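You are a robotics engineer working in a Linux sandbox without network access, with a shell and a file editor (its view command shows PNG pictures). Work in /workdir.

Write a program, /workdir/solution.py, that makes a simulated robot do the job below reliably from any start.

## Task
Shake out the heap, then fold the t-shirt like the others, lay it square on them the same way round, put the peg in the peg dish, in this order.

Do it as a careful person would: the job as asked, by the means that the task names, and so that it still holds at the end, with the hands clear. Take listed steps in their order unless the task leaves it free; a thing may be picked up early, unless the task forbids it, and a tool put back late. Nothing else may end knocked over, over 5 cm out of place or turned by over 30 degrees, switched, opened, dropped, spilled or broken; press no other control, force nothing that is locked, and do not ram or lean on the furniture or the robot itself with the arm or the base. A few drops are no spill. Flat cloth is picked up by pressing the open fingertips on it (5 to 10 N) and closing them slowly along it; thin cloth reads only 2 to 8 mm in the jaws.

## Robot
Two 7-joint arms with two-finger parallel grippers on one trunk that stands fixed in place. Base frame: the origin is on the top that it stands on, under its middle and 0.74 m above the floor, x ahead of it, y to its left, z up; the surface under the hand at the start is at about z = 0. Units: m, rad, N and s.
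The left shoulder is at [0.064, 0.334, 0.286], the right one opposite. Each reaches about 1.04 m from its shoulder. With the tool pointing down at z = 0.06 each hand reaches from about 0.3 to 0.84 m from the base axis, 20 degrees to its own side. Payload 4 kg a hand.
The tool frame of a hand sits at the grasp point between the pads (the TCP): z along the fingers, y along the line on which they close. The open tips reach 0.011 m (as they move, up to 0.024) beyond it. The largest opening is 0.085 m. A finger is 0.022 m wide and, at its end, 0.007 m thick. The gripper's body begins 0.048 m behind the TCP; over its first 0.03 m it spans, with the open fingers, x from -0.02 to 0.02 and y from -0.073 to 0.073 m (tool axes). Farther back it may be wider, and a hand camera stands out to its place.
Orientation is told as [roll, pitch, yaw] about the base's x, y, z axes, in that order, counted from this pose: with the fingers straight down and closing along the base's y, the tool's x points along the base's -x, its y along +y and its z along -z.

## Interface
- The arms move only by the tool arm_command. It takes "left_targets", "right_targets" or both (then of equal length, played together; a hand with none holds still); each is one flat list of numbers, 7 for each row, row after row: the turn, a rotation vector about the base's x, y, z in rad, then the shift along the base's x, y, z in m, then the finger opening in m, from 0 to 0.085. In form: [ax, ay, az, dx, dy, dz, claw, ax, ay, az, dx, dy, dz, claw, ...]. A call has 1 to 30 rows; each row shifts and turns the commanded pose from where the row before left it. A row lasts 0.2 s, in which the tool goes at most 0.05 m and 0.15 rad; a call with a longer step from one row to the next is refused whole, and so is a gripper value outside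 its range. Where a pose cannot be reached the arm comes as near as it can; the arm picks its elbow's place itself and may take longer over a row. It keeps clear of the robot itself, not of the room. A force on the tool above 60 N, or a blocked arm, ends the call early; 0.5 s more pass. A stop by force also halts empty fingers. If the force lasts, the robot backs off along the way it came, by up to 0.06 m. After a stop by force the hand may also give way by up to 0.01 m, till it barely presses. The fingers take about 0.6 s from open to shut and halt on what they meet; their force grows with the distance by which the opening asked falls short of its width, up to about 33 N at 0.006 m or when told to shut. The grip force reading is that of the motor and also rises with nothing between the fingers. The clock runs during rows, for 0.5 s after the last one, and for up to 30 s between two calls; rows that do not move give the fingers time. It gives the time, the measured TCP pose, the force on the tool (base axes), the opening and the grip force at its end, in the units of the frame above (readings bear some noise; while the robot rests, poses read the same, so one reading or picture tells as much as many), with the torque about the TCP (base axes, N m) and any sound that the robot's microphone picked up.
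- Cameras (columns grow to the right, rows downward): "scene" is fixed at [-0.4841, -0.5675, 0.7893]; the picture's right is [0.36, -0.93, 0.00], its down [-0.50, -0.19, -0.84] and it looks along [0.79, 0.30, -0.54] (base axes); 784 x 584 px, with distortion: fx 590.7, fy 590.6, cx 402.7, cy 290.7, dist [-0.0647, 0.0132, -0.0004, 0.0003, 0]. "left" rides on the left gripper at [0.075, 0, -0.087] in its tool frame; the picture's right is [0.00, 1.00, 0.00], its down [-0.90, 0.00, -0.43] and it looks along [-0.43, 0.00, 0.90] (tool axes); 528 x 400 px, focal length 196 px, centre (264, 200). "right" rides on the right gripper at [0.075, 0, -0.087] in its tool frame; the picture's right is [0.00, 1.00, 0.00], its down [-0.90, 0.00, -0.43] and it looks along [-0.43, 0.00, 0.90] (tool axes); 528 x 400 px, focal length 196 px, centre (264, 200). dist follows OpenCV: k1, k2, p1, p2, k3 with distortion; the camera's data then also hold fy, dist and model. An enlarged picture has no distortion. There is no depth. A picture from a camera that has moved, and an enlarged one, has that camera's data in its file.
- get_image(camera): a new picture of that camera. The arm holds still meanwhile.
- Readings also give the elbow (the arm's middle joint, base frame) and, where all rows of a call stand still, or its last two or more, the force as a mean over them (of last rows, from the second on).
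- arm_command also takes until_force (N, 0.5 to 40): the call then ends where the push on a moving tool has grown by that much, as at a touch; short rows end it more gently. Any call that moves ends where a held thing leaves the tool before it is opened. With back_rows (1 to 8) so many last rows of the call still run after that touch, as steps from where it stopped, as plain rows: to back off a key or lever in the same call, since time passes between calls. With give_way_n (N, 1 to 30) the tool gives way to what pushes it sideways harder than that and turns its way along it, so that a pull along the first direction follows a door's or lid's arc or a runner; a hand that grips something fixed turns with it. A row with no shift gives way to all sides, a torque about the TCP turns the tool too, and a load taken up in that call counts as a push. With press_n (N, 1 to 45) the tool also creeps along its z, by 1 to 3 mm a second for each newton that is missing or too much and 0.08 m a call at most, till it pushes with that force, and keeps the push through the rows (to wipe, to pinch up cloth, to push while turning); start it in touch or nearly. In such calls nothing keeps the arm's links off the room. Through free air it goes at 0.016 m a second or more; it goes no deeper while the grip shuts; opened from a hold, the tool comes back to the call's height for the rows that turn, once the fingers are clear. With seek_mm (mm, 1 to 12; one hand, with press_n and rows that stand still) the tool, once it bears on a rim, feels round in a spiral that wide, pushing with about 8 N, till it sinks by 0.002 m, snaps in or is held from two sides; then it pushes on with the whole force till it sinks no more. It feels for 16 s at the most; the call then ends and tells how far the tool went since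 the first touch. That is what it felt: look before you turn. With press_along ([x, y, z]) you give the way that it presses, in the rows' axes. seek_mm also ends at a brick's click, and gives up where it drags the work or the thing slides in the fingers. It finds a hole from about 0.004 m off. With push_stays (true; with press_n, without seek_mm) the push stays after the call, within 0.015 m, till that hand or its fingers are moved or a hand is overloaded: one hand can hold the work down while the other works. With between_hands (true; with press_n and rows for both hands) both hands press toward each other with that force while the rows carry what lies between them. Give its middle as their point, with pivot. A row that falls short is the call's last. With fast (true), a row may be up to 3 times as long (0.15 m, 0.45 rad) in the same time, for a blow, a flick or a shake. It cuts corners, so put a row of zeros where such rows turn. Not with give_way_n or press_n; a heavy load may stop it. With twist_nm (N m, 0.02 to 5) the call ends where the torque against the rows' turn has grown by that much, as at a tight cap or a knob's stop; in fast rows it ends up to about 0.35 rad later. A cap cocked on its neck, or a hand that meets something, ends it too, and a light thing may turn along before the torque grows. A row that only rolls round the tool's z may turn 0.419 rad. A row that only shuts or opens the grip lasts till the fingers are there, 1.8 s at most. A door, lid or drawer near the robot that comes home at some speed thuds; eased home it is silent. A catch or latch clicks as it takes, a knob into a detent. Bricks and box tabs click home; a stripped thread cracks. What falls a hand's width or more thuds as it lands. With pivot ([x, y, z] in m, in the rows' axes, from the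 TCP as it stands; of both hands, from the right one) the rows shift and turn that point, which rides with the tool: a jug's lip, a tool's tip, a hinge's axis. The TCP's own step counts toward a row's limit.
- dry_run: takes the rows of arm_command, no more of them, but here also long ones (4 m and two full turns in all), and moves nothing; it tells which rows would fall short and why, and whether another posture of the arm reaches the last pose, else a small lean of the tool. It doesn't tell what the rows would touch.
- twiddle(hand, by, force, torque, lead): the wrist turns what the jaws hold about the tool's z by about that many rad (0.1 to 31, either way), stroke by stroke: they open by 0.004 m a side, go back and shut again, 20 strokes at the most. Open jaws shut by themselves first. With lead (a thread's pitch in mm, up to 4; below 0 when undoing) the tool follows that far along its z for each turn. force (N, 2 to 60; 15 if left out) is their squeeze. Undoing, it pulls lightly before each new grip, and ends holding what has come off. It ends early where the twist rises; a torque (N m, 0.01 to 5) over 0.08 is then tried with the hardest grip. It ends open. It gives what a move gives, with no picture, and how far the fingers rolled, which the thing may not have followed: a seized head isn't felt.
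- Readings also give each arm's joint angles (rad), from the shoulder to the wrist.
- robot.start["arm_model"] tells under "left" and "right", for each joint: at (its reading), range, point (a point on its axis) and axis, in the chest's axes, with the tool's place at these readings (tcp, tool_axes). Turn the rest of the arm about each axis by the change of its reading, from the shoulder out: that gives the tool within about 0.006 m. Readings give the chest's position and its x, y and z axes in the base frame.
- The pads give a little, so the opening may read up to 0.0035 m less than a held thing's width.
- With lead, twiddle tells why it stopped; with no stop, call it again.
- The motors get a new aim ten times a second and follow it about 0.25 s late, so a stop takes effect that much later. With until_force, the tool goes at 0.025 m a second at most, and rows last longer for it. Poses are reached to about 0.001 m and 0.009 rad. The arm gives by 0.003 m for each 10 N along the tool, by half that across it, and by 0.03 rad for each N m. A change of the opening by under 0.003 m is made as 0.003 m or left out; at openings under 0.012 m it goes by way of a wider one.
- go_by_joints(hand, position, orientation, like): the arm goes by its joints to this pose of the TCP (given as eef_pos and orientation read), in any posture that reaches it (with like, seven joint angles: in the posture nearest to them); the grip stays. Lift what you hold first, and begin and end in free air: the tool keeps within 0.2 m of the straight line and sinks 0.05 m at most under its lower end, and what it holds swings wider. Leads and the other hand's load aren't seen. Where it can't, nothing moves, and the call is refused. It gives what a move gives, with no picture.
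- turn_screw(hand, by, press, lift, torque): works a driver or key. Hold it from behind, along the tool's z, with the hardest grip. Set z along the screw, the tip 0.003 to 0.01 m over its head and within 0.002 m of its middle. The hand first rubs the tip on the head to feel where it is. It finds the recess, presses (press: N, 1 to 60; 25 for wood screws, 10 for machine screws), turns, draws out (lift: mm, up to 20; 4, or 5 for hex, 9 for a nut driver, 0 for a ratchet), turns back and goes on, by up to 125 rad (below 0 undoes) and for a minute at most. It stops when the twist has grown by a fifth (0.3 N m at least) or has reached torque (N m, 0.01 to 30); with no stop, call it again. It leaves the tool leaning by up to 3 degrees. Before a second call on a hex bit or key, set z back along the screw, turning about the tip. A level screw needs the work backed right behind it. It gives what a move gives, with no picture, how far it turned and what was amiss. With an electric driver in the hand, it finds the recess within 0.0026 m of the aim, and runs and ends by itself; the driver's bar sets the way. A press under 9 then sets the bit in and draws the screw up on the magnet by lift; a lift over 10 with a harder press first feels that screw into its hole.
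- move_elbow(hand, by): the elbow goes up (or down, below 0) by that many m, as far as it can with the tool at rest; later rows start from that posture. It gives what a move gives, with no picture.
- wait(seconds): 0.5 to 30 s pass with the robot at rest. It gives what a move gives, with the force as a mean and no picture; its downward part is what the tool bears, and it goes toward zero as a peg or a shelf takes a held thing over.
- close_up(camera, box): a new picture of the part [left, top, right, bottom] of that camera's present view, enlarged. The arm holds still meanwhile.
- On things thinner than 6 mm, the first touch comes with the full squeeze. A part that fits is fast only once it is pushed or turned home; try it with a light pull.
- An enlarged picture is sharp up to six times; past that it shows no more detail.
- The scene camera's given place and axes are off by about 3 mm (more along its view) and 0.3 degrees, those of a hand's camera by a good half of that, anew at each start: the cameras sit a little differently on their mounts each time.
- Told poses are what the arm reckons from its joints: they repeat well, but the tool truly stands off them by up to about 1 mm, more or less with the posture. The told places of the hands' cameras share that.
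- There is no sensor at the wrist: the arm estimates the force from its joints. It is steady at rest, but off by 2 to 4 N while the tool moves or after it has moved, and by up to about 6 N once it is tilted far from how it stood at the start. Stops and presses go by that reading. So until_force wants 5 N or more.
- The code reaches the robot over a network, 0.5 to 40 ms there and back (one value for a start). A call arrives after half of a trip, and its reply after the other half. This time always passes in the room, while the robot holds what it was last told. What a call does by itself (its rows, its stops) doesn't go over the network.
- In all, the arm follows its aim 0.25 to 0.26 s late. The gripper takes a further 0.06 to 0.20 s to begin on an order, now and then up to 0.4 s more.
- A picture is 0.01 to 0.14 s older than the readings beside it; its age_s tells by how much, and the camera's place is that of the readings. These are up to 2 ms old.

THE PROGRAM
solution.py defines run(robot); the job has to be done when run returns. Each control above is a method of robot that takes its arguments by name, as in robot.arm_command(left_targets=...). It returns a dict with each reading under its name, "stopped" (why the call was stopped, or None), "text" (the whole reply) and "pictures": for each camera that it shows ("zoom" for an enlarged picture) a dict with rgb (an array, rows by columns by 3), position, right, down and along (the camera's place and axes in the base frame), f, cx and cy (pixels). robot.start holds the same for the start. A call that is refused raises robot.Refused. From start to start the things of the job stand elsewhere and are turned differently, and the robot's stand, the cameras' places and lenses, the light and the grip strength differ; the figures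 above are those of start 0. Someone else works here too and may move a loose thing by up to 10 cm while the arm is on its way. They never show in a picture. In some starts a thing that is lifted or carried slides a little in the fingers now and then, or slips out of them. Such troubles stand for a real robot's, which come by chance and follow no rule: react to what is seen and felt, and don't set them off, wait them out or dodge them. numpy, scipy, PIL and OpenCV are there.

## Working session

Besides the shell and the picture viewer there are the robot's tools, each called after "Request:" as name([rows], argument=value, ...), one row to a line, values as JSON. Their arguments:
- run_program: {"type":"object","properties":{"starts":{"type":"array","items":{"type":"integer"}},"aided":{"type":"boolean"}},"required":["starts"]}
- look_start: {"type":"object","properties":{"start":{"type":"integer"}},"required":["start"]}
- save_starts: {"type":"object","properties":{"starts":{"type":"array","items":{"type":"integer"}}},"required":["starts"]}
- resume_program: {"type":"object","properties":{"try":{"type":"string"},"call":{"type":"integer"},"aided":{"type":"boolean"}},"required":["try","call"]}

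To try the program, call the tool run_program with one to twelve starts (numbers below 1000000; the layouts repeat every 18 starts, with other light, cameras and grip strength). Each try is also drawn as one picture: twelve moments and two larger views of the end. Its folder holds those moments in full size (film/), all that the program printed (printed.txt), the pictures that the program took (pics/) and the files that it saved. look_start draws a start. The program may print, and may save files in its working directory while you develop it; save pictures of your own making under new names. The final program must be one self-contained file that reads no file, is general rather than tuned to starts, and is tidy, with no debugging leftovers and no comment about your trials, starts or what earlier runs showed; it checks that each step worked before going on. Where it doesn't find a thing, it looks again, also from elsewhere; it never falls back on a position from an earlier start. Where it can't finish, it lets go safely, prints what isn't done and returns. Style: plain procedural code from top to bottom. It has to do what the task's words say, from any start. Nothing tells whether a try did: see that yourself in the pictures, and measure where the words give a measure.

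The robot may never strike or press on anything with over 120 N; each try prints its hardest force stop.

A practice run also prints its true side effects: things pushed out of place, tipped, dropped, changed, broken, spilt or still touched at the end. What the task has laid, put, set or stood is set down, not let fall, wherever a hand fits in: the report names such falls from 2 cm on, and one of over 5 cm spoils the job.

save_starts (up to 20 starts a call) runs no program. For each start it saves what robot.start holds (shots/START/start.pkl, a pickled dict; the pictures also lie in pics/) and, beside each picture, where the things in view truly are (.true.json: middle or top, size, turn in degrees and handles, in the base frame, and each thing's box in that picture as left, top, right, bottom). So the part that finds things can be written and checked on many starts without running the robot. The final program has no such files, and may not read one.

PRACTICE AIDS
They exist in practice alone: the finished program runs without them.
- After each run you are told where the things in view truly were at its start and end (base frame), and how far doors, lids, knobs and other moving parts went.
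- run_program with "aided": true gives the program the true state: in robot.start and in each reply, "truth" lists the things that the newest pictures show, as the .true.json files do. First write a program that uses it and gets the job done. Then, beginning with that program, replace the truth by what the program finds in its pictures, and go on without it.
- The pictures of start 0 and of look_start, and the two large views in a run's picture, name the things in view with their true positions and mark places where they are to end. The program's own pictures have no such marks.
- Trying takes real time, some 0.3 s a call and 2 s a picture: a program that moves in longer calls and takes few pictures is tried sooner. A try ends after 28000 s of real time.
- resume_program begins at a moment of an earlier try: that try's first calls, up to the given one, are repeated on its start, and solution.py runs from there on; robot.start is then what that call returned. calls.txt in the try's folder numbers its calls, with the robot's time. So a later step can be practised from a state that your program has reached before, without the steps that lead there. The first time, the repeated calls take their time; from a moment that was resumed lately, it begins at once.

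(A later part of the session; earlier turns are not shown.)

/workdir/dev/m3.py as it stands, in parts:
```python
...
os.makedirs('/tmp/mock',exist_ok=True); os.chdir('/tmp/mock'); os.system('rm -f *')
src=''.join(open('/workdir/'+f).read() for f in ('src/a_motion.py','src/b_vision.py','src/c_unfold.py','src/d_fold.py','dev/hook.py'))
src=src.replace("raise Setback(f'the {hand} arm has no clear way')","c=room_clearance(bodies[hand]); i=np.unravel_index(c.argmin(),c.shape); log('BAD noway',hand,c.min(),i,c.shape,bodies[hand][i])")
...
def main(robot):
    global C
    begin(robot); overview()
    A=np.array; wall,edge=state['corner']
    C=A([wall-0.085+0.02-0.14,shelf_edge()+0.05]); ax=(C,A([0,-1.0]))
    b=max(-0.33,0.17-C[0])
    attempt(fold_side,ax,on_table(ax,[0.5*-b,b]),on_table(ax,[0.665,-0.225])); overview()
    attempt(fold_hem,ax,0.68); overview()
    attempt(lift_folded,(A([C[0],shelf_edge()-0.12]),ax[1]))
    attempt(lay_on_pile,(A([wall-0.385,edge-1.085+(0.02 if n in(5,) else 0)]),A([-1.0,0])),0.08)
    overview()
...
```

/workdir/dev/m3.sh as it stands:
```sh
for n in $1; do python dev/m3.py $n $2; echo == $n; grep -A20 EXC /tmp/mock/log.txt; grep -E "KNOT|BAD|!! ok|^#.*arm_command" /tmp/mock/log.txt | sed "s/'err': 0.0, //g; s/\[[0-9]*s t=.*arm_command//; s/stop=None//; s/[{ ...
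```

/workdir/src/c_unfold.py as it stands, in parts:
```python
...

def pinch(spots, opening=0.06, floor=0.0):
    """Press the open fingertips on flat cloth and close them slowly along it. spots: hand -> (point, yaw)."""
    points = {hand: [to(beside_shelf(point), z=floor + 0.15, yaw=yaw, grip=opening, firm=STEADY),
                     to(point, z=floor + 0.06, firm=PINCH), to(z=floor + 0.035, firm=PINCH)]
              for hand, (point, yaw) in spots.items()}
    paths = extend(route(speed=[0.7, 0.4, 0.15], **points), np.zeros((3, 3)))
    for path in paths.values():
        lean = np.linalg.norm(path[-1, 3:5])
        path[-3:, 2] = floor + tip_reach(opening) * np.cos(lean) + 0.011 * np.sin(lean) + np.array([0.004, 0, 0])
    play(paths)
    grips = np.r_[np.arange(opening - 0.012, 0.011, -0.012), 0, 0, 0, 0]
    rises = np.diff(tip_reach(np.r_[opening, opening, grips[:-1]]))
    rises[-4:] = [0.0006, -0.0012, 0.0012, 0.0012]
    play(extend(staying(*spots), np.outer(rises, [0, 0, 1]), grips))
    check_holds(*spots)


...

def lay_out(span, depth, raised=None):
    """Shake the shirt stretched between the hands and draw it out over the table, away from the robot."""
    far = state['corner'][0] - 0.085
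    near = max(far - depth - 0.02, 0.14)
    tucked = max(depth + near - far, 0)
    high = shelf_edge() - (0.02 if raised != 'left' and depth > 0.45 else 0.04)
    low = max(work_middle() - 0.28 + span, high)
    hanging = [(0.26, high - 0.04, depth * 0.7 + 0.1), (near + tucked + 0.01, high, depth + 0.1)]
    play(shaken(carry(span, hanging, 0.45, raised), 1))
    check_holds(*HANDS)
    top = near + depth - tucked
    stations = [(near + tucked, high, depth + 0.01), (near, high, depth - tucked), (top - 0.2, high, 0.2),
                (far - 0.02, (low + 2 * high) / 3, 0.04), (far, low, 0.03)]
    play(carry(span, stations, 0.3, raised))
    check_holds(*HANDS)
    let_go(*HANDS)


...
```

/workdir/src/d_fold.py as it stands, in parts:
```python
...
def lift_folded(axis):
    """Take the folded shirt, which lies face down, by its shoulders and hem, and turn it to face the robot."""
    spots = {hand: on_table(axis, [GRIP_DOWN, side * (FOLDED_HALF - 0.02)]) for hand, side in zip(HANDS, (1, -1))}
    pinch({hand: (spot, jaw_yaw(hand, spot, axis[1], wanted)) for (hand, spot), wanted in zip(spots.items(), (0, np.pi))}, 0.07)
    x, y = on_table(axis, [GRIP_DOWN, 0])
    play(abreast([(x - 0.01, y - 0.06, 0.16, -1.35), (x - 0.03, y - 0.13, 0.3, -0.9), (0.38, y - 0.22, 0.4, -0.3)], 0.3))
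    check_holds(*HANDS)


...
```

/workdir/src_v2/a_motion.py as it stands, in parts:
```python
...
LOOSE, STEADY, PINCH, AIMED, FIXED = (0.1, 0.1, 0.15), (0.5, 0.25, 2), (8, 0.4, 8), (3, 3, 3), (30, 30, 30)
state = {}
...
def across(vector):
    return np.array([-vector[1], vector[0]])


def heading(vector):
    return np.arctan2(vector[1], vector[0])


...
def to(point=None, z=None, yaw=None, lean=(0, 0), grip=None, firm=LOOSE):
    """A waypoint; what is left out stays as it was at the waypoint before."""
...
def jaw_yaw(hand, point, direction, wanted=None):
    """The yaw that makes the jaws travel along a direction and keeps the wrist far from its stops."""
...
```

```bash
cd /workdir; python - <<'E'
s=open('src/c_unfold.py').read()
s=s.replace('''def pinch(spots, opening=0.06, floor=0.0):''','''def pinch(spots, opening=0.06, floor=0.0, lean=(0, 0)):''')
s=s.replace("""yaw=yaw, grip=opening, firm=STEADY),
                     to(point, z=floor + 0.06, firm=PINCH), to(z=floor + 0.035, firm=PINCH)]""","""yaw=yaw, lean=lean, grip=opening, firm=STEADY),
                     to(point, z=floor + 0.06, lean=lean, firm=PINCH), to(z=floor + 0.035, lean=lean, firm=PINCH)]""")
s=s.replace("""def lay_out(span, depth, raised=None):
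    \"\"\"Shake the shirt stretched between the hands and draw it out over the table, away from the robot.\"\"\"
    far = state['corner'][0] - 0.085
""","""def lay_out(span, depth, raised=None):
    \"\"\"Shake the shirt stretched between the hands and draw it out over the table, away from the robot.\"\"\"
    far = min(state['corner'][0] - 0.08, 0.61)
""")
open('src/c_unfold.py','w').write(s)
s=open('src/d_fold.py').read()
s=s.replace("""    pinch({hand: (spot, jaw_yaw(hand, spot, axis[1], wanted)) for (hand, spot), wanted in zip(spots.items(), (0, np.pi))}, 0.07)
""","""    yaw = heading(across(axis[1]))
    pinch({'left': (spots['left'], yaw + 0.15), 'right': (spots['right'], yaw + np.pi)}, 0.07, lean=(0.4, 0.03))
""")
open('src/d_fold.py','w').write(s)
s=open('dev/m3.py').read()
s=s.replace("C=A([wall-0.085+0.02-0.14,","C=A([min(wall-0.08,0.61)+0.02-0.14,")
open('dev/m3.py','w').write(s)
E
bash dev/m3.sh "12 14 0 6" "zzz" "lift_fold|pile|BAD"; bash dev/m3.sh "12" "lift_fold|pile" "KNOT"
```

```text
== 12
#19 attempt>lift_folded>pinch rows=13 !! ok dt=4.2 arm=0.127 left room 0.014, j6 0.922, lim 0.009, right room 0.07, j6 0.806, lim 0.093
#20 attempt>lift_folded>pinch rows=9 !! ok dt=2.3 arm=0.142 left room 0.023, j6 0.922, lim 0.217, right room 0.07, j6 0.81, lim 0.112
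#21 attempt>lift_folded rows=10 !! ok dt=2.7 arm=0.169 left room 0.029, j6 0.952, lim 0.253, right room 0.095, j6 0.812, lim 0.153
#22 attempt>lay_on_pile rows=9 !! ok dt=2.6 arm=0.127 left room 0.026, j6 1.35, lim 0.402, right room 0.176, j6 1.074, lim 0.162
#23 attempt>lay_on_pile rows=12 !! BAD dt=2.9 arm=0.115 left room 0.079, j6 1.078, lim 0.702, right room 0.035, j6 1.085, lim 0.467
#24 attempt>lay_on_pile rows=4 !! ok dt=1.3 arm=0.140 left room 0.137, j6 1.003, lim 0.859, right room 0.033, j6 1.509, lim 0.488
#25 attempt>lay_on_pile>smooth_out rows=7 !! ok dt=1.9 arm=0.141 left room 0.124, j6 1.003, lim 0.835, right room 0.031, j6 1.533, lim 0.401
== 14
#19 attempt>lift_folded>pinch rows=13 !! ok dt=4.3 arm=0.129 left room 0.016, j6 1.037, lim 0.031, right room 0.07, j6 0.77, lim 0.104
#20 attempt>lift_folded>pinch rows=9 !! ok dt=2.3 arm=0.161 left room 0.024, j6 1.037, lim 0.22, right room 0.07, j6 0.777, lim 0.141
#21 attempt>lift_folded rows=10 !! ok dt=2.7 arm=0.186 left room 0.033, j6 1.066, lim 0.253, right room 0.094, j6 0.775, lim 0.157
#22 attempt>lay_on_pile rows=9 !! BAD dt=3.4 arm=0.185 left err 0.028, room 0.094, j6 1.344, lim 0.223, right room 0.155, j6 1.373, lim 0.161
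#23 attempt>lay_on_pile rows=14 !! ok dt=3.3 arm=0.146 left room 0.172, j6 1.375, lim 0.021, right room 0.041, j6 1.41, lim 0.389
#24 attempt>lay_on_pile rows=5 !! ok dt=1.5 arm=0.162 left room 0.139, j6 1.351, lim 0.179, right room 0.03, j6 1.651, lim 0.294
#25 attempt>lay_on_pile>smooth_out rows=7 !! ok dt=1.9 arm=0.178 left room 0.139, j6 1.279, lim 0.247, right room 0.028, j6 1.746, lim 0.221
== 0
#18 attempt>lift_folded>pinch rows=13 !! ok dt=4.4 arm=0.130 left room 0.02, j6 1.002, lim 0.539, right room 0.071, j6 0.655, lim 0.088
#19 attempt>lift_folded>pinch rows=9 !! ok dt=2.3 arm=0.218 left room 0.023, j6 1.008, lim 0.539, right room 0.071, j6 0.662, lim 0.088
#20 attempt>lift_folded rows=10 !! ok dt=2.7 arm=0.228 left room 0.029, j6 1.034, lim 0.567, right room 0.096, j6 0.66, lim 0.156
#21 attempt>lay_on_pile rows=9 !! ok dt=2.5 arm=0.180 left room 0.191, j6 0.73, lim 0.662, right room 0.125, j6 1.496, lim 0.14
#22 attempt>lay_on_pile rows=9 !! BAD dt=2.3 arm=0.118 left room 0.198, j6 0.766, lim 0.979, right room 0.039, j6 1.842, lim 0.137
#23 attempt>lay_on_pile rows=6 !! ok dt=1.7 arm=0.129 left room 0.139, j6 0.787, lim 0.881, right room 0.031, j6 1.838, lim 0.158
#24 attempt>lay_on_pile>smooth_out rows=7 !! ok dt=1.9 arm=0.151 left room 0.138, j6 0.787, lim 0.845, right room 0.029, j6 1.882, lim 0.096
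== 6
#18 attempt>lift_folded>pinch rows=13 !! BAD dt=4.4 arm=0.109 left room 0.014, j6 1.068, lim 0.223, right room 0.066, j6 0.751, lim 0.135
#19 attempt>lift_folded>pinch rows=9 !! ok dt=2.3 arm=0.216 left room 0.029, j6 1.135, lim 0.223, right room 0.066, j6 0.751, lim 0.294
#20 attempt>lift_folded rows=10 !! ok dt=2.6 arm=0.223 left room 0.033, j6 1.158, lim 0.257, right room 0.091, j6 0.756, lim 0.265
#21 attempt>lay_on_pile rows=9 !! BAD dt=4.2 arm=0.162 left room 0.19, j6 -0.639, lim -0.004, right room 0.123, j6 1.371, lim 0.125
#22 attempt>lay_on_pile rows=24 !! BAD dt=6.6 arm=0.038 left room 0.091, j6 -0.678, lim -0.004, right room 0.05, j6 1.77, lim 0.051
#23 attempt>lay_on_pile rows=7 !! BAD dt=2.0 arm=0.117 left room 0.043, j6 -0.608, lim 0.424, right room 0.043, j6 1.955, lim 0.053
#24 attempt>lay_on_pile>smooth_out rows=7 !! ok dt=1.9 arm=0.237 left room 0.062, j6 0.559, lim 0.59, right room 0.043, j6 1.927, lim 0.085
== 12
KNOT r [ 0.32 -0. 0.15 1.09 0.21 3.55] [ 1.33 0.77 -0.42 2.49 1.74 1.45 -2.93]
KNOT r [ 0.32 -0. 0.06 0.68 0.03 3.14] [ 0.99 0.75 -0.51 2.28 1.63 0.99 -2.88]
KNOT r [ 0.32 -0. 0.04 0.6 0.03 3.14] [ 0.93 0.79 -0.51 2.26 1.68 0.92 -2.87]
KNOT l [ 0.56 -0. 0.15 0.03 -0.38 0.2 ] [ 0.65 0.73 0.45 1.46 -0.79 1. 3.05]
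KNOT l [ 0.56 -0. 0.06 0.09 -0.02 0.16] [ 0.9 0.94 0.61 1.36 -0.58 0.94 2.81]
KNOT l [ 0.56 -0. 0.04 0.06 -0.03 0.16] [ 0.87 0.98 0.58 1.34 -0.6 0.93 2.83]
KNOT r [ 0.32 -0.09 0.16 0.68 -0.1 3.36] [ 1.01 0.38 -0.41 2.36 1.23 0.9 -2.2 ]
KNOT r [ 0.32 -0.21 0.3 0.81 -0.28 3.81] [ 0.9 -0.08 -0.43 2.36 0.91 1.17 -1.18]
KNOT r [ 0.34 -0.34 0.4 0.94 -0.75 4.4 ] [ 0.85 -0.16 -0.33 2.39 1.08 1.53 -0.34]
KNOT l [ 0.55 -0.04 0.16 0.13 -0.07 0.38] [ 1.03 0.83 0.76 1.28 -0.6 1.11 2.51]
KNOT l [ 0.51 -0.06 0.3 0.1 -0.31 0.83] [ 1.07 0.6 0.85 1.27 -0.72 1.28 2.1 ]
KNOT l [ 0.42 -0.11 0.4 -0.06 -0.71 1.42] [ 1.14 0.39 0.86 1.42 -1.01 1.35 1.56]
KNOT r [ 0.3 -0.62 0.4 0. -1.02 4.68] [ 0.5 -0.12 0.55 2.13 1.14 1.32 1.15]
KNOT r [ 0.14 -0.77 0.4 -0.33 -0.91 4.69] [ 0.28 -0.12 1.04 2.05 1.2 1.05 1.72]
KNOT l [ 0.3 -0.38 0.4 -1.09 -1.46 1.69] [ 0.93 1.03 0.2 1.15 -2.04 1.65 1.4 ]
KNOT l [ 0.14 -0.53 0.4 -1.39 -1.43 1.84] [ 1.19 1.35 0.03 0.56 -2.15 1.37 1.02]
KNOT r [ 0.09 -0.77 0.4 -0.31 -0.73 4.69] [ 0.29 -0.3 1.11 1.95 1.09 1.18 2.01]
KNOT r [ 0.05 -0.77 0.4 -0.3 -0.58 4.68] [ 0.31 -0.39 1.18 1.83 1. 1.29 2.22]
KNOT r [ 0.09 -0.77 0.4 -0.13 -0.5 4.69] [ 0.42 -0.43 1.24 1.72 0.86 1.32 2.27]
KNOT r [ 0.14 -0.77 0.4 0. -0.43 4.69] [ 0.55 -0.47 1.3 1.64 0.77 1.34 2.27]
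KNOT r [ 0.09 -0.77 0.39 -0.07 -0.34 4.69] [ 0.57 -0.5 1.38 1.59 0.78 1.45 2.36]
KNOT r [ 0.05 -0.77 0.38 -0.14 -0.27 4.68] [ 0.59 -0.53 1.45 1.55 0.81 1.53 2.44]
KNOT r [ 0.05 -0.77 0.3 -0.08 -0.08 4.69] [ 0.73 -0.69 1.61 1.57 0.8 1.55 2.41]
KNOT r [ 0.08 -0.77 0.2 -0.06 0.12 4.69] [ 0.93 -0.88 1.78 1.56 0.83 1.54 2.33]
KNOT r [ 0.13 -0.77 0.14 -0.15 0.24 4.69] [ 1.18 -1. 1.92 1.48 0.86 1.59 2.22]
KNOT l [ 0.09 -0.53 0.4 -0.93 -0.97 1.82] [ 1.3 1.12 0.42 0.49 -1.7 1.24 0.47]
KNOT l [ 0.05 -0.53 0.4 -0.51 -0.85 1.83] [ 1.53 0.99 0.69 0.5 -1.38 1.14 0.22]
KNOT l [ 0.09 -0.53 0.4 -0.2 -0.84 1.83] [ 1.6 0.97 0.87 0.48 -1.2 1.1 0.14]
KNOT l [ 0.14 -0.53 0.4 -0.07 -0.85 1.84] [ 1.59 0.98 0.93 0.47 -1.14 1.08 0.15]
KNOT l [ 0.09 -0.53 0.39 -0.22 -0.83 1.84] [ 1.59 0.99 0.86 0.48 -1.21 1.11 0.14]
KNOT l [ 0.05 -0.53 0.38 -0.48 -0.81 1.84] [ 1.53 1.02 0.72 0.47 -1.35 1.16 0.17]
KNOT l [ 0.05 -0.53 0.3 -0.6 -0.72 1.84] [ 1.47 1.13 0.63 0.46 -1.42 1.2 0.24]
KNOT l [ 0.08 -0.53 0.2 -0.32 -0.61 1.83] [ 1.55 1.21 0.78 0.48 -1.26 1.14 0.21]
KNOT l [ 0.13 -0.53 0.14 -0.22 -0.58 1.84] [ 1.53 1.28 0.81 0.48 -1.23 1.08 0.24]
KNOT r [ 0.15 -0.77 0.1 -0.18 0.24 4.68] [ 1.24 -1.06 2.01 1.51 0.9 1.51 2.17]
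KNOT r [ 0.18 -0.77 0.08 -0.26 0.24 4.68] [ 1.38 -1.1 2.06 1.46 0.93 1.53 2.09]
KNOT l [ 0.15 -0.53 0.1 -0.22 -0.58 1.84] [ 1.51 1.31 0.78 0.5 -1.24 1.05 0.3 ]
KNOT l [ 0.18 -0.53 0.08 -0.14 -0.58 1.84] [ 1.51 1.34 0.82 0.51 -1.21 1. 0.31]
```

```bash
cd /workdir && ls && wc -l src/*.py dev/*.py && cat src/a_motion.py
```

```text
dev
mk.sh
pics
runs
shots
solution.py
src
src_v1
src_v2
start0
v
  275 src/a_motion.py
  263 src/b_vision.py
  214 src/c_unfold.py
   84 src/d_fold.py
   69 src/f_job.py
  113 dev/base.py
   29 dev/chain.py
   18 dev/e1.py
   22 dev/e2.py
   46 dev/e3.py
   25 dev/e4.py
   25 dev/e5.py
   39 dev/hook.py
   51 dev/kin.py
   17 dev/m1.py
   26 dev/m2.py
   27 dev/m3.py
   25 dev/m4.py
   23 dev/m5.py
   22 dev/m6.py
   24 dev/main1.py
   12 dev/main2.py
    6 dev/main3.py
   42 dev/mock.py
   16 dev/opt.py
   13 dev/show.py
    6 dev/t1.py
   36 dev/t2.py
   19 dev/t3.py
   11 dev/t4.py
   18 dev/t5.py
   21 dev/t6.py
   17 dev/t7.py
   11 dev/t8.py
   44 dev/util.py
 1709 total
import cv2
import numpy as np
from scipy.ndimage import gaussian_filter1d, maximum_filter1d
from scipy.optimize import least_squares
from scipy.spatial.transform import Rotation

HANDS = ('left', 'right')
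OTHER = {'left': 'right', 'right': 'left'}
SHOULDER = {'left': np.array([0.06, 0.33, 0.286]), 'right': np.array([0.06, -0.33, 0.286])}
LINKS = (0, 0, 0.4208, 0, 0.3143, 0, 0.3095)
JOINT_LIMITS = np.array([3.05, 2.2, 3.05, 2.53, 3.05, 2.04, 3.05])
ARM_RADII = np.array([0.06, 0.065, 0.07, 0.07, 0.07, 0.06] + [0.047] * 7 + [0.03, 0.02, 0.02, 0.012])
POSTS = np.concatenate([np.linspace([0, 0, 0.03], [-0.19, 0, 0.95], 10)]
                       + [np.linspace(top * [1, 1, 0.1], top, 4) for top in SHOULDER.values()])
OPEN = 0.085
ELBOW_ASIDE = {'left': -0.06, 'right': 0}

# How firmly a waypoint keeps its lean along and across the jaws' travel, and its yaw.
LOOSE, STEADY, PINCH, AIMED, FIXED = (0.1, 0.1, 0.15), (0.5, 0.25, 2), (8, 0.4, 8), (3, 3, 3), (30, 30, 30)

state = {}


class Setback(Exception):
    """A step did not work out; the job goes on from a fresh look."""


# ---------------------------------------------------------------- arms
# A pose is [x, y, z, lean x, lean y, yaw, opening]: the hand is yawed, then its tip is leaned toward (lean x, lean y).

def unit(vector):
    return np.asarray(vector, float) / np.linalg.norm(vector)


def across(vector):
    return np.array([-vector[1], vector[0]])


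def heading(vector):
    return np.arctan2(vector[1], vector[0])


def turn_of(poses):
    poses = np.reshape(poses, (-1, 7))
    lean = np.c_[poses[:, 4], -poses[:, 3], 0 * poses[:, 3]]
    return Rotation.from_rotvec(lean) * Rotation.from_rotvec(poses[:, 5:6] * [0, 0, 1])


def take_reading(reply):
    state['reply'] = reply
    for hand in HANDS:
        turn = Rotation.from_euler('xyz', reply[hand + '_orientation'])
        tip = turn.apply([0, 0, -1])
        lean = tip[:2] / np.sinc(np.arccos(np.clip(-tip[2], -1, 1)) / np.pi)
        yaw = (Rotation.from_rotvec([lean[1], -lean[0], 0]).inv() * turn).as_rotvec()[2]
        yaw += 2 * np.pi * np.round((state[hand][5] - yaw) / (2 * np.pi))
        state[hand] = np.r_[reply[hand + '_eef_pos'], lean, yaw, state[hand][6]]


def arm_frames(hand, joints):
    """Joint points, joint axes, tool point and tool axes for a batch of joint angles."""
    side = 1 if hand == 'left' else -1
    x, y, z = np.eye(3)[:, None] + np.zeros((len(joints), 3))
    point = SHOULDER[hand] + 0 * x
    signs = np.array([-side, 1, side, 1, side, 1, side])
    cos, sin = np.cos(joints * signs).T[..., None], np.sin(joints * signs).T[..., None]
    points, axes = [], []
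    for i in range(7):
        points.append(point)
        if i % 2:
            axes.append(y)
            x, z = cos[i] * x - sin[i] * z, cos[i] * z + sin[i] * x
        else:
            axes.append(signs[i] * z)
            x, y = cos[i] * x + sin[i] * y, cos[i] * y - sin[i] * x
            point = point + LINKS[i] * z
    return np.stack(points, 1), np.stack(axes, 1), point, np.stack([-x, -y, z], 2)


def arm_spheres(hand, joints, opening):
    points, _, tcp, tool = arm_frames(hand, joints)
    shoulder, elbow, wrist = points[:, 1], points[:, 3], points[:, 5]
    spheres = [shoulder + (elbow - shoulder) * k for k in (0.3, 0.48, 0.6, 0.72, 0.85, 1)]
    spheres += [elbow + (wrist - elbow) * k for k in (0.25, 0.5, 0.75, 1)]
    spheres += [tcp + tool @ np.array(k) for k in ([0, 0, -0.24], [0, 0, -0.17], [0, 0, -0.1], [0.08, 0, -0.1])]
    spheres += [tcp - 0.055 * tool[..., 2] + k * (0.025 + 0.35 * opening[:, None]) * tool[..., 1] for k in (-1, 1)]
    return np.stack(spheres + [tcp], 1)


def follow(hand, paths):
    """Joint angles with which the arm follows each of a batch of pose paths, moving its joints least."""
    goals = turn_of(paths).as_matrix().reshape(paths.shape[:2] + (3, 3)) * [-1, 1, -1]
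    joints = np.tile(state['reply'][hand + '_joint angles'], (len(paths), 1))
    offset = arm_frames(hand, joints[:1])[2] - state[hand][:3]
    course = []
    for k in list(range(paths.shape[1])) + [-1]:
        points, axes, tcp, tool = arm_frames(hand, joints)
        spin = goals[:, k] @ tool.transpose(0, 2, 1)
        spin = spin[:, [2, 0, 1], [1, 2, 0]] - spin[:, [1, 2, 0], [2, 0, 1]]
        error = np.concatenate([paths[:, k, :3] + offset - tcp, 0.15 * spin], 1)
        jacobian = np.concatenate([np.cross(axes, tcp[:, None] - points), 0.3 * axes], 2)
        normal = jacobian.transpose(0, 2, 1) @ jacobian + 3e-4 * np.eye(6)
        joints = joints + (jacobian @ np.linalg.solve(normal, error[..., None]))[..., 0]
        course.append(joints)
    return np.stack(course[:-2] + course[-1:], 1)


def room_clearance(spheres):
    """Gap between each sphere of an arm and the shelf, the neighbouring bench, the walls and the table."""
    wall, edge = state['corner']
    gaps = [wall + np.interp(spheres[..., 2], [0.05, 0.4], [0.012, -0.02]) - spheres[..., 0],
            spheres[..., 1] - edge + 1.36, spheres[..., 2] + 0.03]
    for low, high in (([wall - 0.365, edge - 0.255, 0.36], [2, 2, 0.38]), ([wall - 0.35, edge - 0.24, 0.38], [2, 2, 0.47]),
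                      ([wall - 0.15, edge - 0.24, 0.27], [2, 2, 0.36]), ([wall - 0.5, edge + 0.02, 0], [2, 2, 0.2])):
        outside = np.maximum(low - spheres, spheres - high)
        gaps.append(np.linalg.norm(np.maximum(outside, 0), axis=-1) + np.minimum(outside.max(-1), 0))
    return np.min(gaps, 0) - ARM_RADII


def nearest(spheres, others):
    squares = np.square(others).sum(-1)[:, None] - 2 * spheres @ others.transpose(0, 2, 1)
    return np.sqrt(squares.min(-1) + np.square(spheres).sum(-1) + 1e-9)


def strain(hand, paths, others):
    """Residuals that grow where paths come near limits, singular postures, the room or the other arm."""
    joints = follow(hand, paths)
    count, steps = joints.shape[:2]
    spheres = arm_spheres(hand, joints.reshape(-1, 7), paths[..., 6].ravel()).reshape(count, steps, -1, 3)
    wrist = paths[..., :3] + 0.3095 * turn_of(paths).apply([0, 0, 1]).reshape(count, steps, 3) - SHOULDER[hand]
    span = np.linalg.norm(wrist, axis=-1)
    arm_gap = nearest(spheres, others) - ARM_RADII
    post_gap = (nearest(spheres, POSTS[None]) - ARM_RADII)[..., 4:]
    excess = [40 * (span - 0.715), 40 * (0.27 - span), 4 * (np.abs(joints) - JOINT_LIMITS + 0.15),
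              1.0 * (0.45 - joints[..., 5]), 3 * (0.18 - np.linalg.norm(wrist[..., :2], axis=-1)),
              2 * (np.linalg.norm(paths[..., 3:5], axis=-1) - 1.6), 30 * (0.035 - room_clearance(spheres)),
              30 * (0.09 - arm_gap), 30 * (0.08 - post_gap)]
    motion = np.diff(joints, axis=1, prepend=np.tile(state['reply'][hand + '_joint angles'], (count, 1, 1)))
    outward = wrist[:, -1, :2] / np.linalg.norm(wrist[:, -1, :2], axis=1, keepdims=True)
    elbow = spheres[:, -1, 5, :2] - SHOULDER[hand][:2]
    posture = [2.5 * (outward[:, 0] * elbow[:, 1] - outward[:, 1] * elbow[:, 0] - ELBOW_ASIDE[hand])]
    parts = [np.maximum(part, 0) for part in excess] + [0.8 * motion] + posture
    return np.concatenate([part.reshape(count, -1) for part in parts], 1), spheres


def plan(hand, knots, firmness, samples, others):
    """Choose lean and yaw at the knots, as near the wanted ones as the arm and the room allow."""
    places = np.concatenate([k + np.arange(1, n + 1) / n for k, n in enumerate(samples)])
    blend = np.maximum(1 - np.abs(places[:, None] - np.arange(len(knots))), 0)
    cos, sin = np.cos(knots[1:, 5]), np.sin(knots[1:, 5])

    def changed(changes):
        trial = np.tile(knots, (len(changes), 1, 1))
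        trial[:, 1:, 3:6] += changes.reshape(len(changes), -1, 3)
        return trial

    def residuals(changes):
        x, y, yaw = changes.reshape(len(changes), -1, 3).transpose(2, 0, 1)
        wanted = np.stack([cos * y - sin * x, cos * x + sin * y, yaw], -1) * firmness
        return np.c_[strain(hand, blend @ changed(changes), others)[0], wanted.reshape(len(changes), -1)]

    def slopes(change):
        values = residuals(change + np.r_[np.zeros((1, len(change))), 0.01 * np.eye(len(change))])
        return (values[1:] - values[0]).T / 0.01

    share = np.where(firmness[:, 1] < 1, np.clip(0.35 + 1.3 * (knots[1:, 2] - 0.3), 0.35, 1), 0)
    leans = [(0, 0, 0)] + [(r * np.cos(a), r * np.sin(a), 0) for r in (0.7, 1.3) for a in np.arange(10) * np.pi / 5]
    guesses = np.array([np.outer(share, lean).ravel() for lean in leans])
    guess = guesses[np.argmin(np.square(residuals(guesses)).sum(1))]
    best = least_squares(lambda change: residuals(change[None])[0], guess, slopes, max_nfev=14, ftol=0.01).x
    knots = changed(best[None])[0]
    return knots, strain(hand, (blend @ knots)[None], others)[1][0]


def to(point=None, z=None, yaw=None, lean=(0, 0), grip=None, firm=LOOSE):
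    """A waypoint; what is left out stays as it was at the waypoint before."""
    pose = np.full(7, np.nan)
    if point is not None:
        pose[:len(point)] = point
    for index, value in ((2, z), (slice(3, 5), lean), (5, yaw), (6, grip)):
        if value is not None:
            pose[index] = value
    return pose, firm


def route(left=None, right=None, speed=0.5):
    """Poses, one for each row, that lead the hands through their waypoints together."""
    wishes = {hand: points for hand, points in (('right', right), ('left', left)) if points}
    knots = {}
    for hand, points in wishes.items():
        knots[hand] = [state[hand]]
        for pose, _ in points:
            knots[hand].append(np.where(np.isnan(pose), knots[hand][-1], pose))
        knots[hand] = np.array(knots[hand])

    def longest(columns):
        return np.max([np.linalg.norm(np.diff(k[:, columns], axis=0), axis=1) for k in knots.values()], 0)

    samples = np.ceil(np.maximum(longest(slice(0, 3)) / 0.06, longest(slice(5, 6)) / 0.3) + 1.01).astype(int)
    bodies = {hand: arm_spheres(hand, np.array([state['reply'][hand + '_joint angles']]), state[hand][6:])
              for hand in HANDS}
    order = list(wishes)
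    if len(order) == 2:
        bodies['left'] = bodies['left'] * 0 + SHOULDER['left']
        order.append('right')
    wanted = dict(knots)
    for step, hand in enumerate(order):
        if step == 2 and (nearest(bodies['left'], bodies['right']) - ARM_RADII).min() > 0.085:
            break
        firmness = np.array([firm for _, firm in wishes[hand]], float)
        knots[hand], bodies[hand] = plan(hand, wanted[hand], firmness, samples, bodies[OTHER[hand]])
    for hand in wishes:
        if room_clearance(bodies[hand]).min() < min(0.003, room_clearance(bodies[hand][0]).min() - 0.003):
            raise Setback(f'the {hand} arm has no clear way')
    counts = np.maximum(longest(slice(0, 3)) / (0.2 * np.array(speed)), longest(slice(3, 6)) / 0.3)
    counts = np.maximum(np.ceil(counts - 0.05), 1).astype(int)
    return {hand: np.concatenate([np.linspace(k[i], k[i + 1], n + 1)[1:] for i, n in enumerate(counts)])
            for hand, k in knots.items()}


def extend(paths, shifts, grips=None):
    """Append rows that shift all the hands alike and may change their opening."""
    longer = {}
    for hand, path in paths.items():
        rows = np.tile(path[-1], (len(shifts), 1))
        rows[:, :3] += np.cumsum(shifts, axis=0)
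        if grips is not None:
            rows[:, 6] = grips
        longer[hand] = np.r_[path, rows]
    return longer


def staying(*hands):
    return {hand: state[hand][None] for hand in hands}


def play(paths, **options):
    """Run the poses on the robot; a call that ends early is a setback."""
    length = len(next(iter(paths.values())))
    for first in range(0, length, 30):
        for hand, path in paths.items():
            poses = np.r_[[path[first - 1] if first else state[hand]], path[first:first + 30]]
            turns = (turn_of(poses[1:]) * turn_of(poses[:-1]).inv()).as_rotvec()
            options[hand + '_targets'] = np.c_[turns, np.diff(poses[:, :3], axis=0), poses[1:, 6]].ravel().tolist()
            state[hand] = poses[-1]
        goals = {hand: state[hand][:3] for hand in paths}
        take_reading(state['robot'].arm_command(fast='press_n' not in options, **options))
        if state['reply']['stopped']:
            raise Setback(state['reply']['stopped'])
        if any(np.linalg.norm(state[hand][:3] - goal) > 0.025 for hand, goal in goals.items()):
            raise Setback('a hand fell short')


def move(left=None, right=None, speed=0.5):
    play(route(left, right, speed))


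def holds(hand):
    return state[hand][6] == 0 and state['reply'][hand + '_grip_width'] > 0.0007


def check_holds(*hands):
    for hand in hands:
        if not holds(hand):
            raise Setback(f'the {hand} hand has no cloth')


def jaw_yaw(hand, point, direction, wanted=None):
    """The yaw that makes the jaws travel along a direction and keeps the wrist far from its stops."""
    if wanted is None:
        wanted = heading(np.asarray(point)[:2] - SHOULDER[hand][:2]) + np.pi - 0.5 * (hand == 'left')
    yaw = heading(direction) + np.pi / 2
    return yaw + np.pi * np.round((wanted - yaw) / np.pi)
```

```bash
cd /workdir && cat src/b_vision.py
```

```text
# ---------------------------------------------------------------- pictures
# Plans are pictures redrawn as seen from straight above: columns run along x, rows along y.

CELL = 0.002
PLAN_ORIGIN = np.array([-0.25, -1.0])
PLAN_SIZE = (550, 800)
PLAN_X, PLAN_Y = np.meshgrid(*(PLAN_ORIGIN[k] + CELL * np.arange(PLAN_SIZE[k]) for k in (0, 1)))


def camera_matrix(picture):
    right, down, along = (np.array(picture[key]) for key in ('right', 'down', 'along'))
    return np.array([picture['f'] * right + (picture['cx'] - 0.5) * along,
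                     picture['f'] * down + (picture['cy'] - 0.5) * along, along])


def project(picture, points):
    pixels = (np.asarray(points) - picture['position']) @ camera_matrix(picture).T
    return pixels[..., :2] / np.maximum(pixels[..., 2:], 1e-3)


def table_grey(picture):
    pixels = picture['rgb'][::6, ::6].reshape(-1, 3).astype(np.float32)
    greys = pixels[(pixels.min(1) > 50) & (np.ptp(pixels, axis=1) < 0.27 * pixels.max(1))]
    return np.median(greys, axis=0) if len(greys) > 100 else np.full(3, 130, np.float32)


def plan_view(picture, z):
    cells = np.array([[CELL, 0, 0], [0, CELL, 0], np.r_[PLAN_ORIGIN, z] - picture['position']]).T
    warp = camera_matrix(picture) @ cells
    rgb = cv2.GaussianBlur(picture['rgb'] * (130 / picture.get('grey', table_grey(picture))), (0, 0), 0.7)
    rgb = cv2.warpPerspective(rgb, warp, PLAN_SIZE, flags=cv2.INTER_LINEAR | cv2.WARP_INVERSE_MAP)
    rgb[warp[2, 0] * np.arange(PLAN_SIZE[0]) + warp[2, 1] * np.arange(PLAN_SIZE[1])[:, None] + warp[2, 2] < 0.01] = 0
    return rgb


def photograph(hand):
    return state['robot'].get_image(camera=hand)['pictures'][hand]


def enlarge(hand, picture, points):
    """A sharper picture of the part of the view that holds the points of the table."""
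    pixels = project(picture, np.c_[points, np.zeros(len(points))])
    size = np.array(picture['rgb'].shape[1::-1])
    half = size * np.clip(((np.ptp(pixels, axis=0) + 24) / size).max(), 0.18, 1) / 2
    middle = np.clip((pixels.min(0) + pixels.max(0)) / 2, half, size - half)
    box = np.r_[middle - half, middle + half].round().astype(int).tolist()
    return dict(state['robot'].close_up(camera=hand, box=box)['pictures']['zoom'], grey=table_grey(picture))


def colour_mask(rgb, colour):
    red, green, blue = cv2.split(rgb)
    total = red + green + blue + 30
    if colour == 'blue':
        return (blue - red > 0.1 * total) & (blue > green)
    if colour == 'green':
        return (green - red > 0.08 * total) & (green > blue)
    if colour == 'red':
        return (red - green > 0.13 * total) & (green - blue < 0.08 * total)
    return (green - blue > 0.1 * total) & (red > green)


def grown(mask, cells):
    return cv2.dilate(mask.astype(np.uint8), np.ones((2 * cells + 1,) * 2, np.uint8)) > 0


def largest_blob(mask):
    """The largest patch of a mask, with its holes filled."""
    mask = cv2.morphologyEx(mask.astype(np.uint8), cv2.MORPH_OPEN, np.ones((3, 3), np.uint8))
    outlines = cv2.findContours(mask, cv2.RETR_EXTERNAL, cv2.CHAIN_APPROX_NONE)[0]
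    blob = np.zeros_like(mask)
    if outlines:
        cv2.drawContours(blob, [max(outlines, key=cv2.contourArea)], -1, 1, -1)
    return blob > 0


def points_of(mask):
    return np.c_[PLAN_X[mask], PLAN_Y[mask]]


def box_of(points):
    """Middle, long axis, length and width of the smallest rectangle round the points."""
    corners = cv2.boxPoints(cv2.minAreaRect((1000 * points).astype(np.float32))).astype(float) / 1000
    long, short = sorted((corners[1] - corners[0], corners[2] - corners[1]), key=np.linalg.norm, reverse=True)
    return corners.mean(0), unit(long), np.linalg.norm(long), np.linalg.norm(short)


def end_of(cloth, direction, radius=0.045):
    """The middle of the cloth that lies farthest in a direction."""
    return cloth[np.linalg.norm(cloth - cloth[np.argmax(cloth @ direction)], axis=1) < radius].mean(0)


def outline_of(mask):
    """The border of a patch, anticlockwise, with a point every cell's width."""
    border = max(cv2.findContours(mask.astype(np.uint8), cv2.RETR_EXTERNAL, cv2.CHAIN_APPROX_NONE)[0], key=len)
    border = gaussian_filter1d(border[::-1, 0] * CELL + PLAN_ORIGIN, 1.5, axis=0, mode='wrap')
    run = np.r_[0, np.cumsum(np.linalg.norm(np.diff(border, axis=0), axis=1))]
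    return np.stack([np.interp(np.arange(0, run[-1], CELL), run, column) for column in border.T], 1)


def turns_of(border, steps):
    """How much a border turns outward within so many steps either way."""
    before, after = border - np.roll(border, steps, 0), np.roll(border, -steps, 0) - border
    return np.arctan2(before[:, 0] * after[:, 1] - before[:, 1] * after[:, 0], (before * after).sum(1))


def corners_of(border, steps, least):
    turn = turns_of(border, steps)
    return np.flatnonzero((turn > least) & (turn >= maximum_filter1d(turn, 2 * steps + 1, mode='wrap')))


def find_room_corner(picture):
    """Where the green mat of the next bench meets the back wall; the shelf and the side wall are reckoned from it."""
    mat = points_of(largest_blob(colour_mask(plan_view(picture, 0), 'green')))
    if len(mat) < 500:
        return None
    edge = np.percentile(mat[:, 1], 0.5) - 0.005
    return np.array([mat[mat[:, 1] < edge + 0.025, 0].max(), edge])


# ---------------------------------------------------------------- reading the shirt
# Places on the shirt are [down, sideways] from the middle between the two tips of its collar.

SHIRT_LENGTH, BODY_HALF, SLEEVE_REACH = 0.68, 0.238, 0.355
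FOLDED_HALF, FOLDED_LENGTH, PILE_TOP = 0.14, 0.365, 0.043
PINCH_LINE, INSET = 0.155, 0.014


def on_table(collar, places):
    middle, down = collar
    return middle + np.asarray(places) @ np.array([down, across(down)])


def on_shirt(collar, points):
    middle, down = collar
    return (points - middle) @ np.array([down, across(down)]).T


def find_collar(border):
    """The shallow arc between two sharp tips: its middle and the way down the shirt, or None."""
    best, collar = 1.15, None
    tips, sharp, wide = corners_of(border, 6, 0.5), turns_of(border, 6), turns_of(border, 22)
    for first in tips:
        for last in tips:
            steps = (last - first) % len(border)
            width = np.linalg.norm(border[last] - border[first])
            if not (60 < steps < 100 and width > 0.11):
                continue
            guess = (border[first] + border[last]) / 2, across(unit(border[last] - border[first]))
            down, sideways = on_shirt(guess, np.roll(border, -first, 0)[:steps + 1]).T
            arc = 1 - (2 * sideways / width) ** 2
            depth = down @ arc / (arc @ arc)
            excess = [np.std(down - depth * arc) / 0.005, abs(steps * CELL - 0.154) / 0.02, 1 - depth / 0.014,
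                      (0.95 - sharp[[first, last]].min()) / 0.35, (wide[[first, last]].max() - 1.2) / 0.3]
            misfit = np.linalg.norm(np.maximum(excess, 0))
            if misfit < best:
                best, collar = misfit, guess
    return collar


def neckline_depth(picture, collar, side):
    """How much darker than its surroundings the seam of the front neckline is on one side."""
    blue = cv2.GaussianBlur(picture['rgb'][..., 2].astype(np.float32), (0, 0), 0.6)
    share, depths = np.linspace(0.35, 0.8, 40), []
    for drop in np.arange(0.08, 0.126, 0.005):
        sideways = side * (0.088 * share + np.arange(-0.02, 0.0205, 0.001)[:, None])
        points = on_table(collar, np.dstack([drop * (1 - share ** 2) + 0 * sideways, sideways]))
        pixels = project(picture, np.dstack([points, 0 * sideways + 0.005])).astype(np.float32)
        levels = np.log(cv2.remap(blue, pixels[..., 0], pixels[..., 1], cv2.INTER_LINEAR) + 1)
        depths.append(np.percentile((levels[:-12] + levels[12:]) / 2 - levels[6:-6], 25, axis=1).max())
    return max(depths)


def find_hem_corner(border, collar):
    """The corner of the hem on the side nearer the robot, as an index into the border; or None."""
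    best, found = 1, None
    for index in corners_of(border, 12, 0.8):
        down, sideways = on_shirt(collar, border[index])
        longer = np.hypot(down, sideways) - np.hypot(SHIRT_LENGTH, BODY_HALF)
        askew = np.arctan2(-sideways, down) - np.arctan2(BODY_HALF, SHIRT_LENGTH)
        misfit = np.hypot((longer + 0.03) / 0.085, (askew - 0.05) / 0.28)
        if misfit < best:
            best, found = misfit, index
    return found


def square_hem(border, collar, index):
    """Where the line to pinch meets a hem that lies flat and single from its corner, or None."""
    hem = np.roll(border, -index, 0)
    seam = hem[::-1]
    along_hem, along_seam = unit(hem[80] - hem[10]), unit(seam[120] - seam[10])
    crooked = np.abs((hem[10:80] - hem[10]) @ across(along_hem)).max()
    if crooked > 0.012 or abs(along_hem @ along_seam) > 0.22 or along_seam @ collar[1] > -0.97:
        return None
    inward = np.abs((hem[:80] - seam[25:120].mean(0)) @ across(along_seam))
    return hem[np.argmin(np.abs(inward - BODY_HALF + PINCH_LINE))] + INSET * along_seam


def shoulder_spot(border, collar, sideways):
    """Just inside the upper edge of the shoulder or sleeve, so far from the shirt's middle; or None."""
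    places = on_shirt(collar, border)
    near = places[(np.abs(places[:, 1] - sideways) < 0.006) & (places[:, 0] < 0.6 * abs(sideways))]
    return on_table(collar, [near[:, 0].min() + INSET + 0.004, sideways]) if len(near) else None


def folded_side(border, collar):
    """For a shirt with its far side folded in neatly: the axis that the folded shirt will have; else None."""
    down, sideways = on_shirt(collar, border).T
    edge = (down > 0.08) & (down < SHIRT_LENGTH - 0.06) & (sideways > 0)
    if edge.sum() < 200:
        return None
    slope, offset = np.polyfit(down[edge], sideways[edge], 1)
    crooked = np.abs(sideways[edge] - slope * down[edge] - offset).max()
    log('SEE side', slope, offset, crooked)
    if crooked > 0.012 or abs(offset - FOLDED_HALF) > 0.022 or abs(slope) > 0.15:
        return None
    return on_table(collar, [0, offset - FOLDED_HALF]), unit(collar[1] + slope * across(collar[1]))


def find_loose_corner(border, cloth):
    """On a shirt drawn out by two far ends: the loose corner of the hem and the way from it along the hem, or None."""
    best, found = 0.6, None
    for side in (1, -1):
        end = end_of(cloth, [0.5, side])
        walk = np.roll(border, -np.argmin(np.linalg.norm(border - end - [0, 0.03 * side], axis=1)), axis=0)[::side]
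        reach = np.linalg.norm(walk - end, axis=1)
        first = np.argmax(reach > 0.17)
        for k in range(first + 60, min(first + 220, len(walk) - 15)):
            way = unit(walk[first] - walk[k])
            crooked = np.abs((walk[first:k] - walk[k]) @ across(way)).max()
            turn = np.arccos(np.clip(unit(walk[k - 14] - walk[k]) @ unit(walk[k] - walk[k + 14]), -1, 1))
            score = turn - 25 * crooked - 6 * max(abs(reach[k] - 0.43) - 0.03, 0)
            if score > best and way[0] > 0.3 and way[1] * side > 0.25:
                best, found = score, (walk[k], unit(walk[k - 50] - walk[k - 4]))
    return found


def folded_shape(border, collar):
    """For a shirt with both sides folded in: its axis as a collar, its length, and how far it is off a neat band."""
    down, sideways = on_shirt(collar, border).T
    length = np.percentile(down[np.abs(sideways) < 0.1], 90)
    edges = [(down > 0.08) & (down < length - 0.04) & (side * sideways > 0) for side in (1, -1)]
    if length < 0.25 or min(edge.sum() for edge in edges) < 40:
        return collar, length, 1
    slope, offset = np.mean([np.polyfit(down[edge], sideways[edge], 1) for edge in edges], 0)
    axis = on_table(collar, [0, offset]), unit(collar[1] + slope * across(collar[1]))
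    down, sideways = on_shirt(axis, border).T
    flaw = max(np.abs(np.abs(sideways[edges[0] | edges[1]]) - FOLDED_HALF).max(), abs(offset), -down.min())
    return axis, np.median(down[(np.abs(sideways) < 0.11) & (down > 0.15)]), flaw



def find_pile(picture):
    """The folded shirts beside the right arm: their axis and length, or None. The logo tells which way they lie."""
    rgb = plan_view(picture, PILE_TOP - 0.008)
    mask = largest_blob(colour_mask(rgb, 'blue') & (PLAN_Y < SHOULDER['right'][1] - 0.06))
    logo = points_of(largest_blob(colour_mask(rgb, 'yellow') & mask))
    if mask.sum() * CELL ** 2 < 0.06 or len(logo) < 150:
        return None
    middle, down, length, _ = box_of(points_of(mask))
    down = down * np.sign((logo.mean(0) - middle) @ across(down))
    return (middle - down * length / 2, down), length
```

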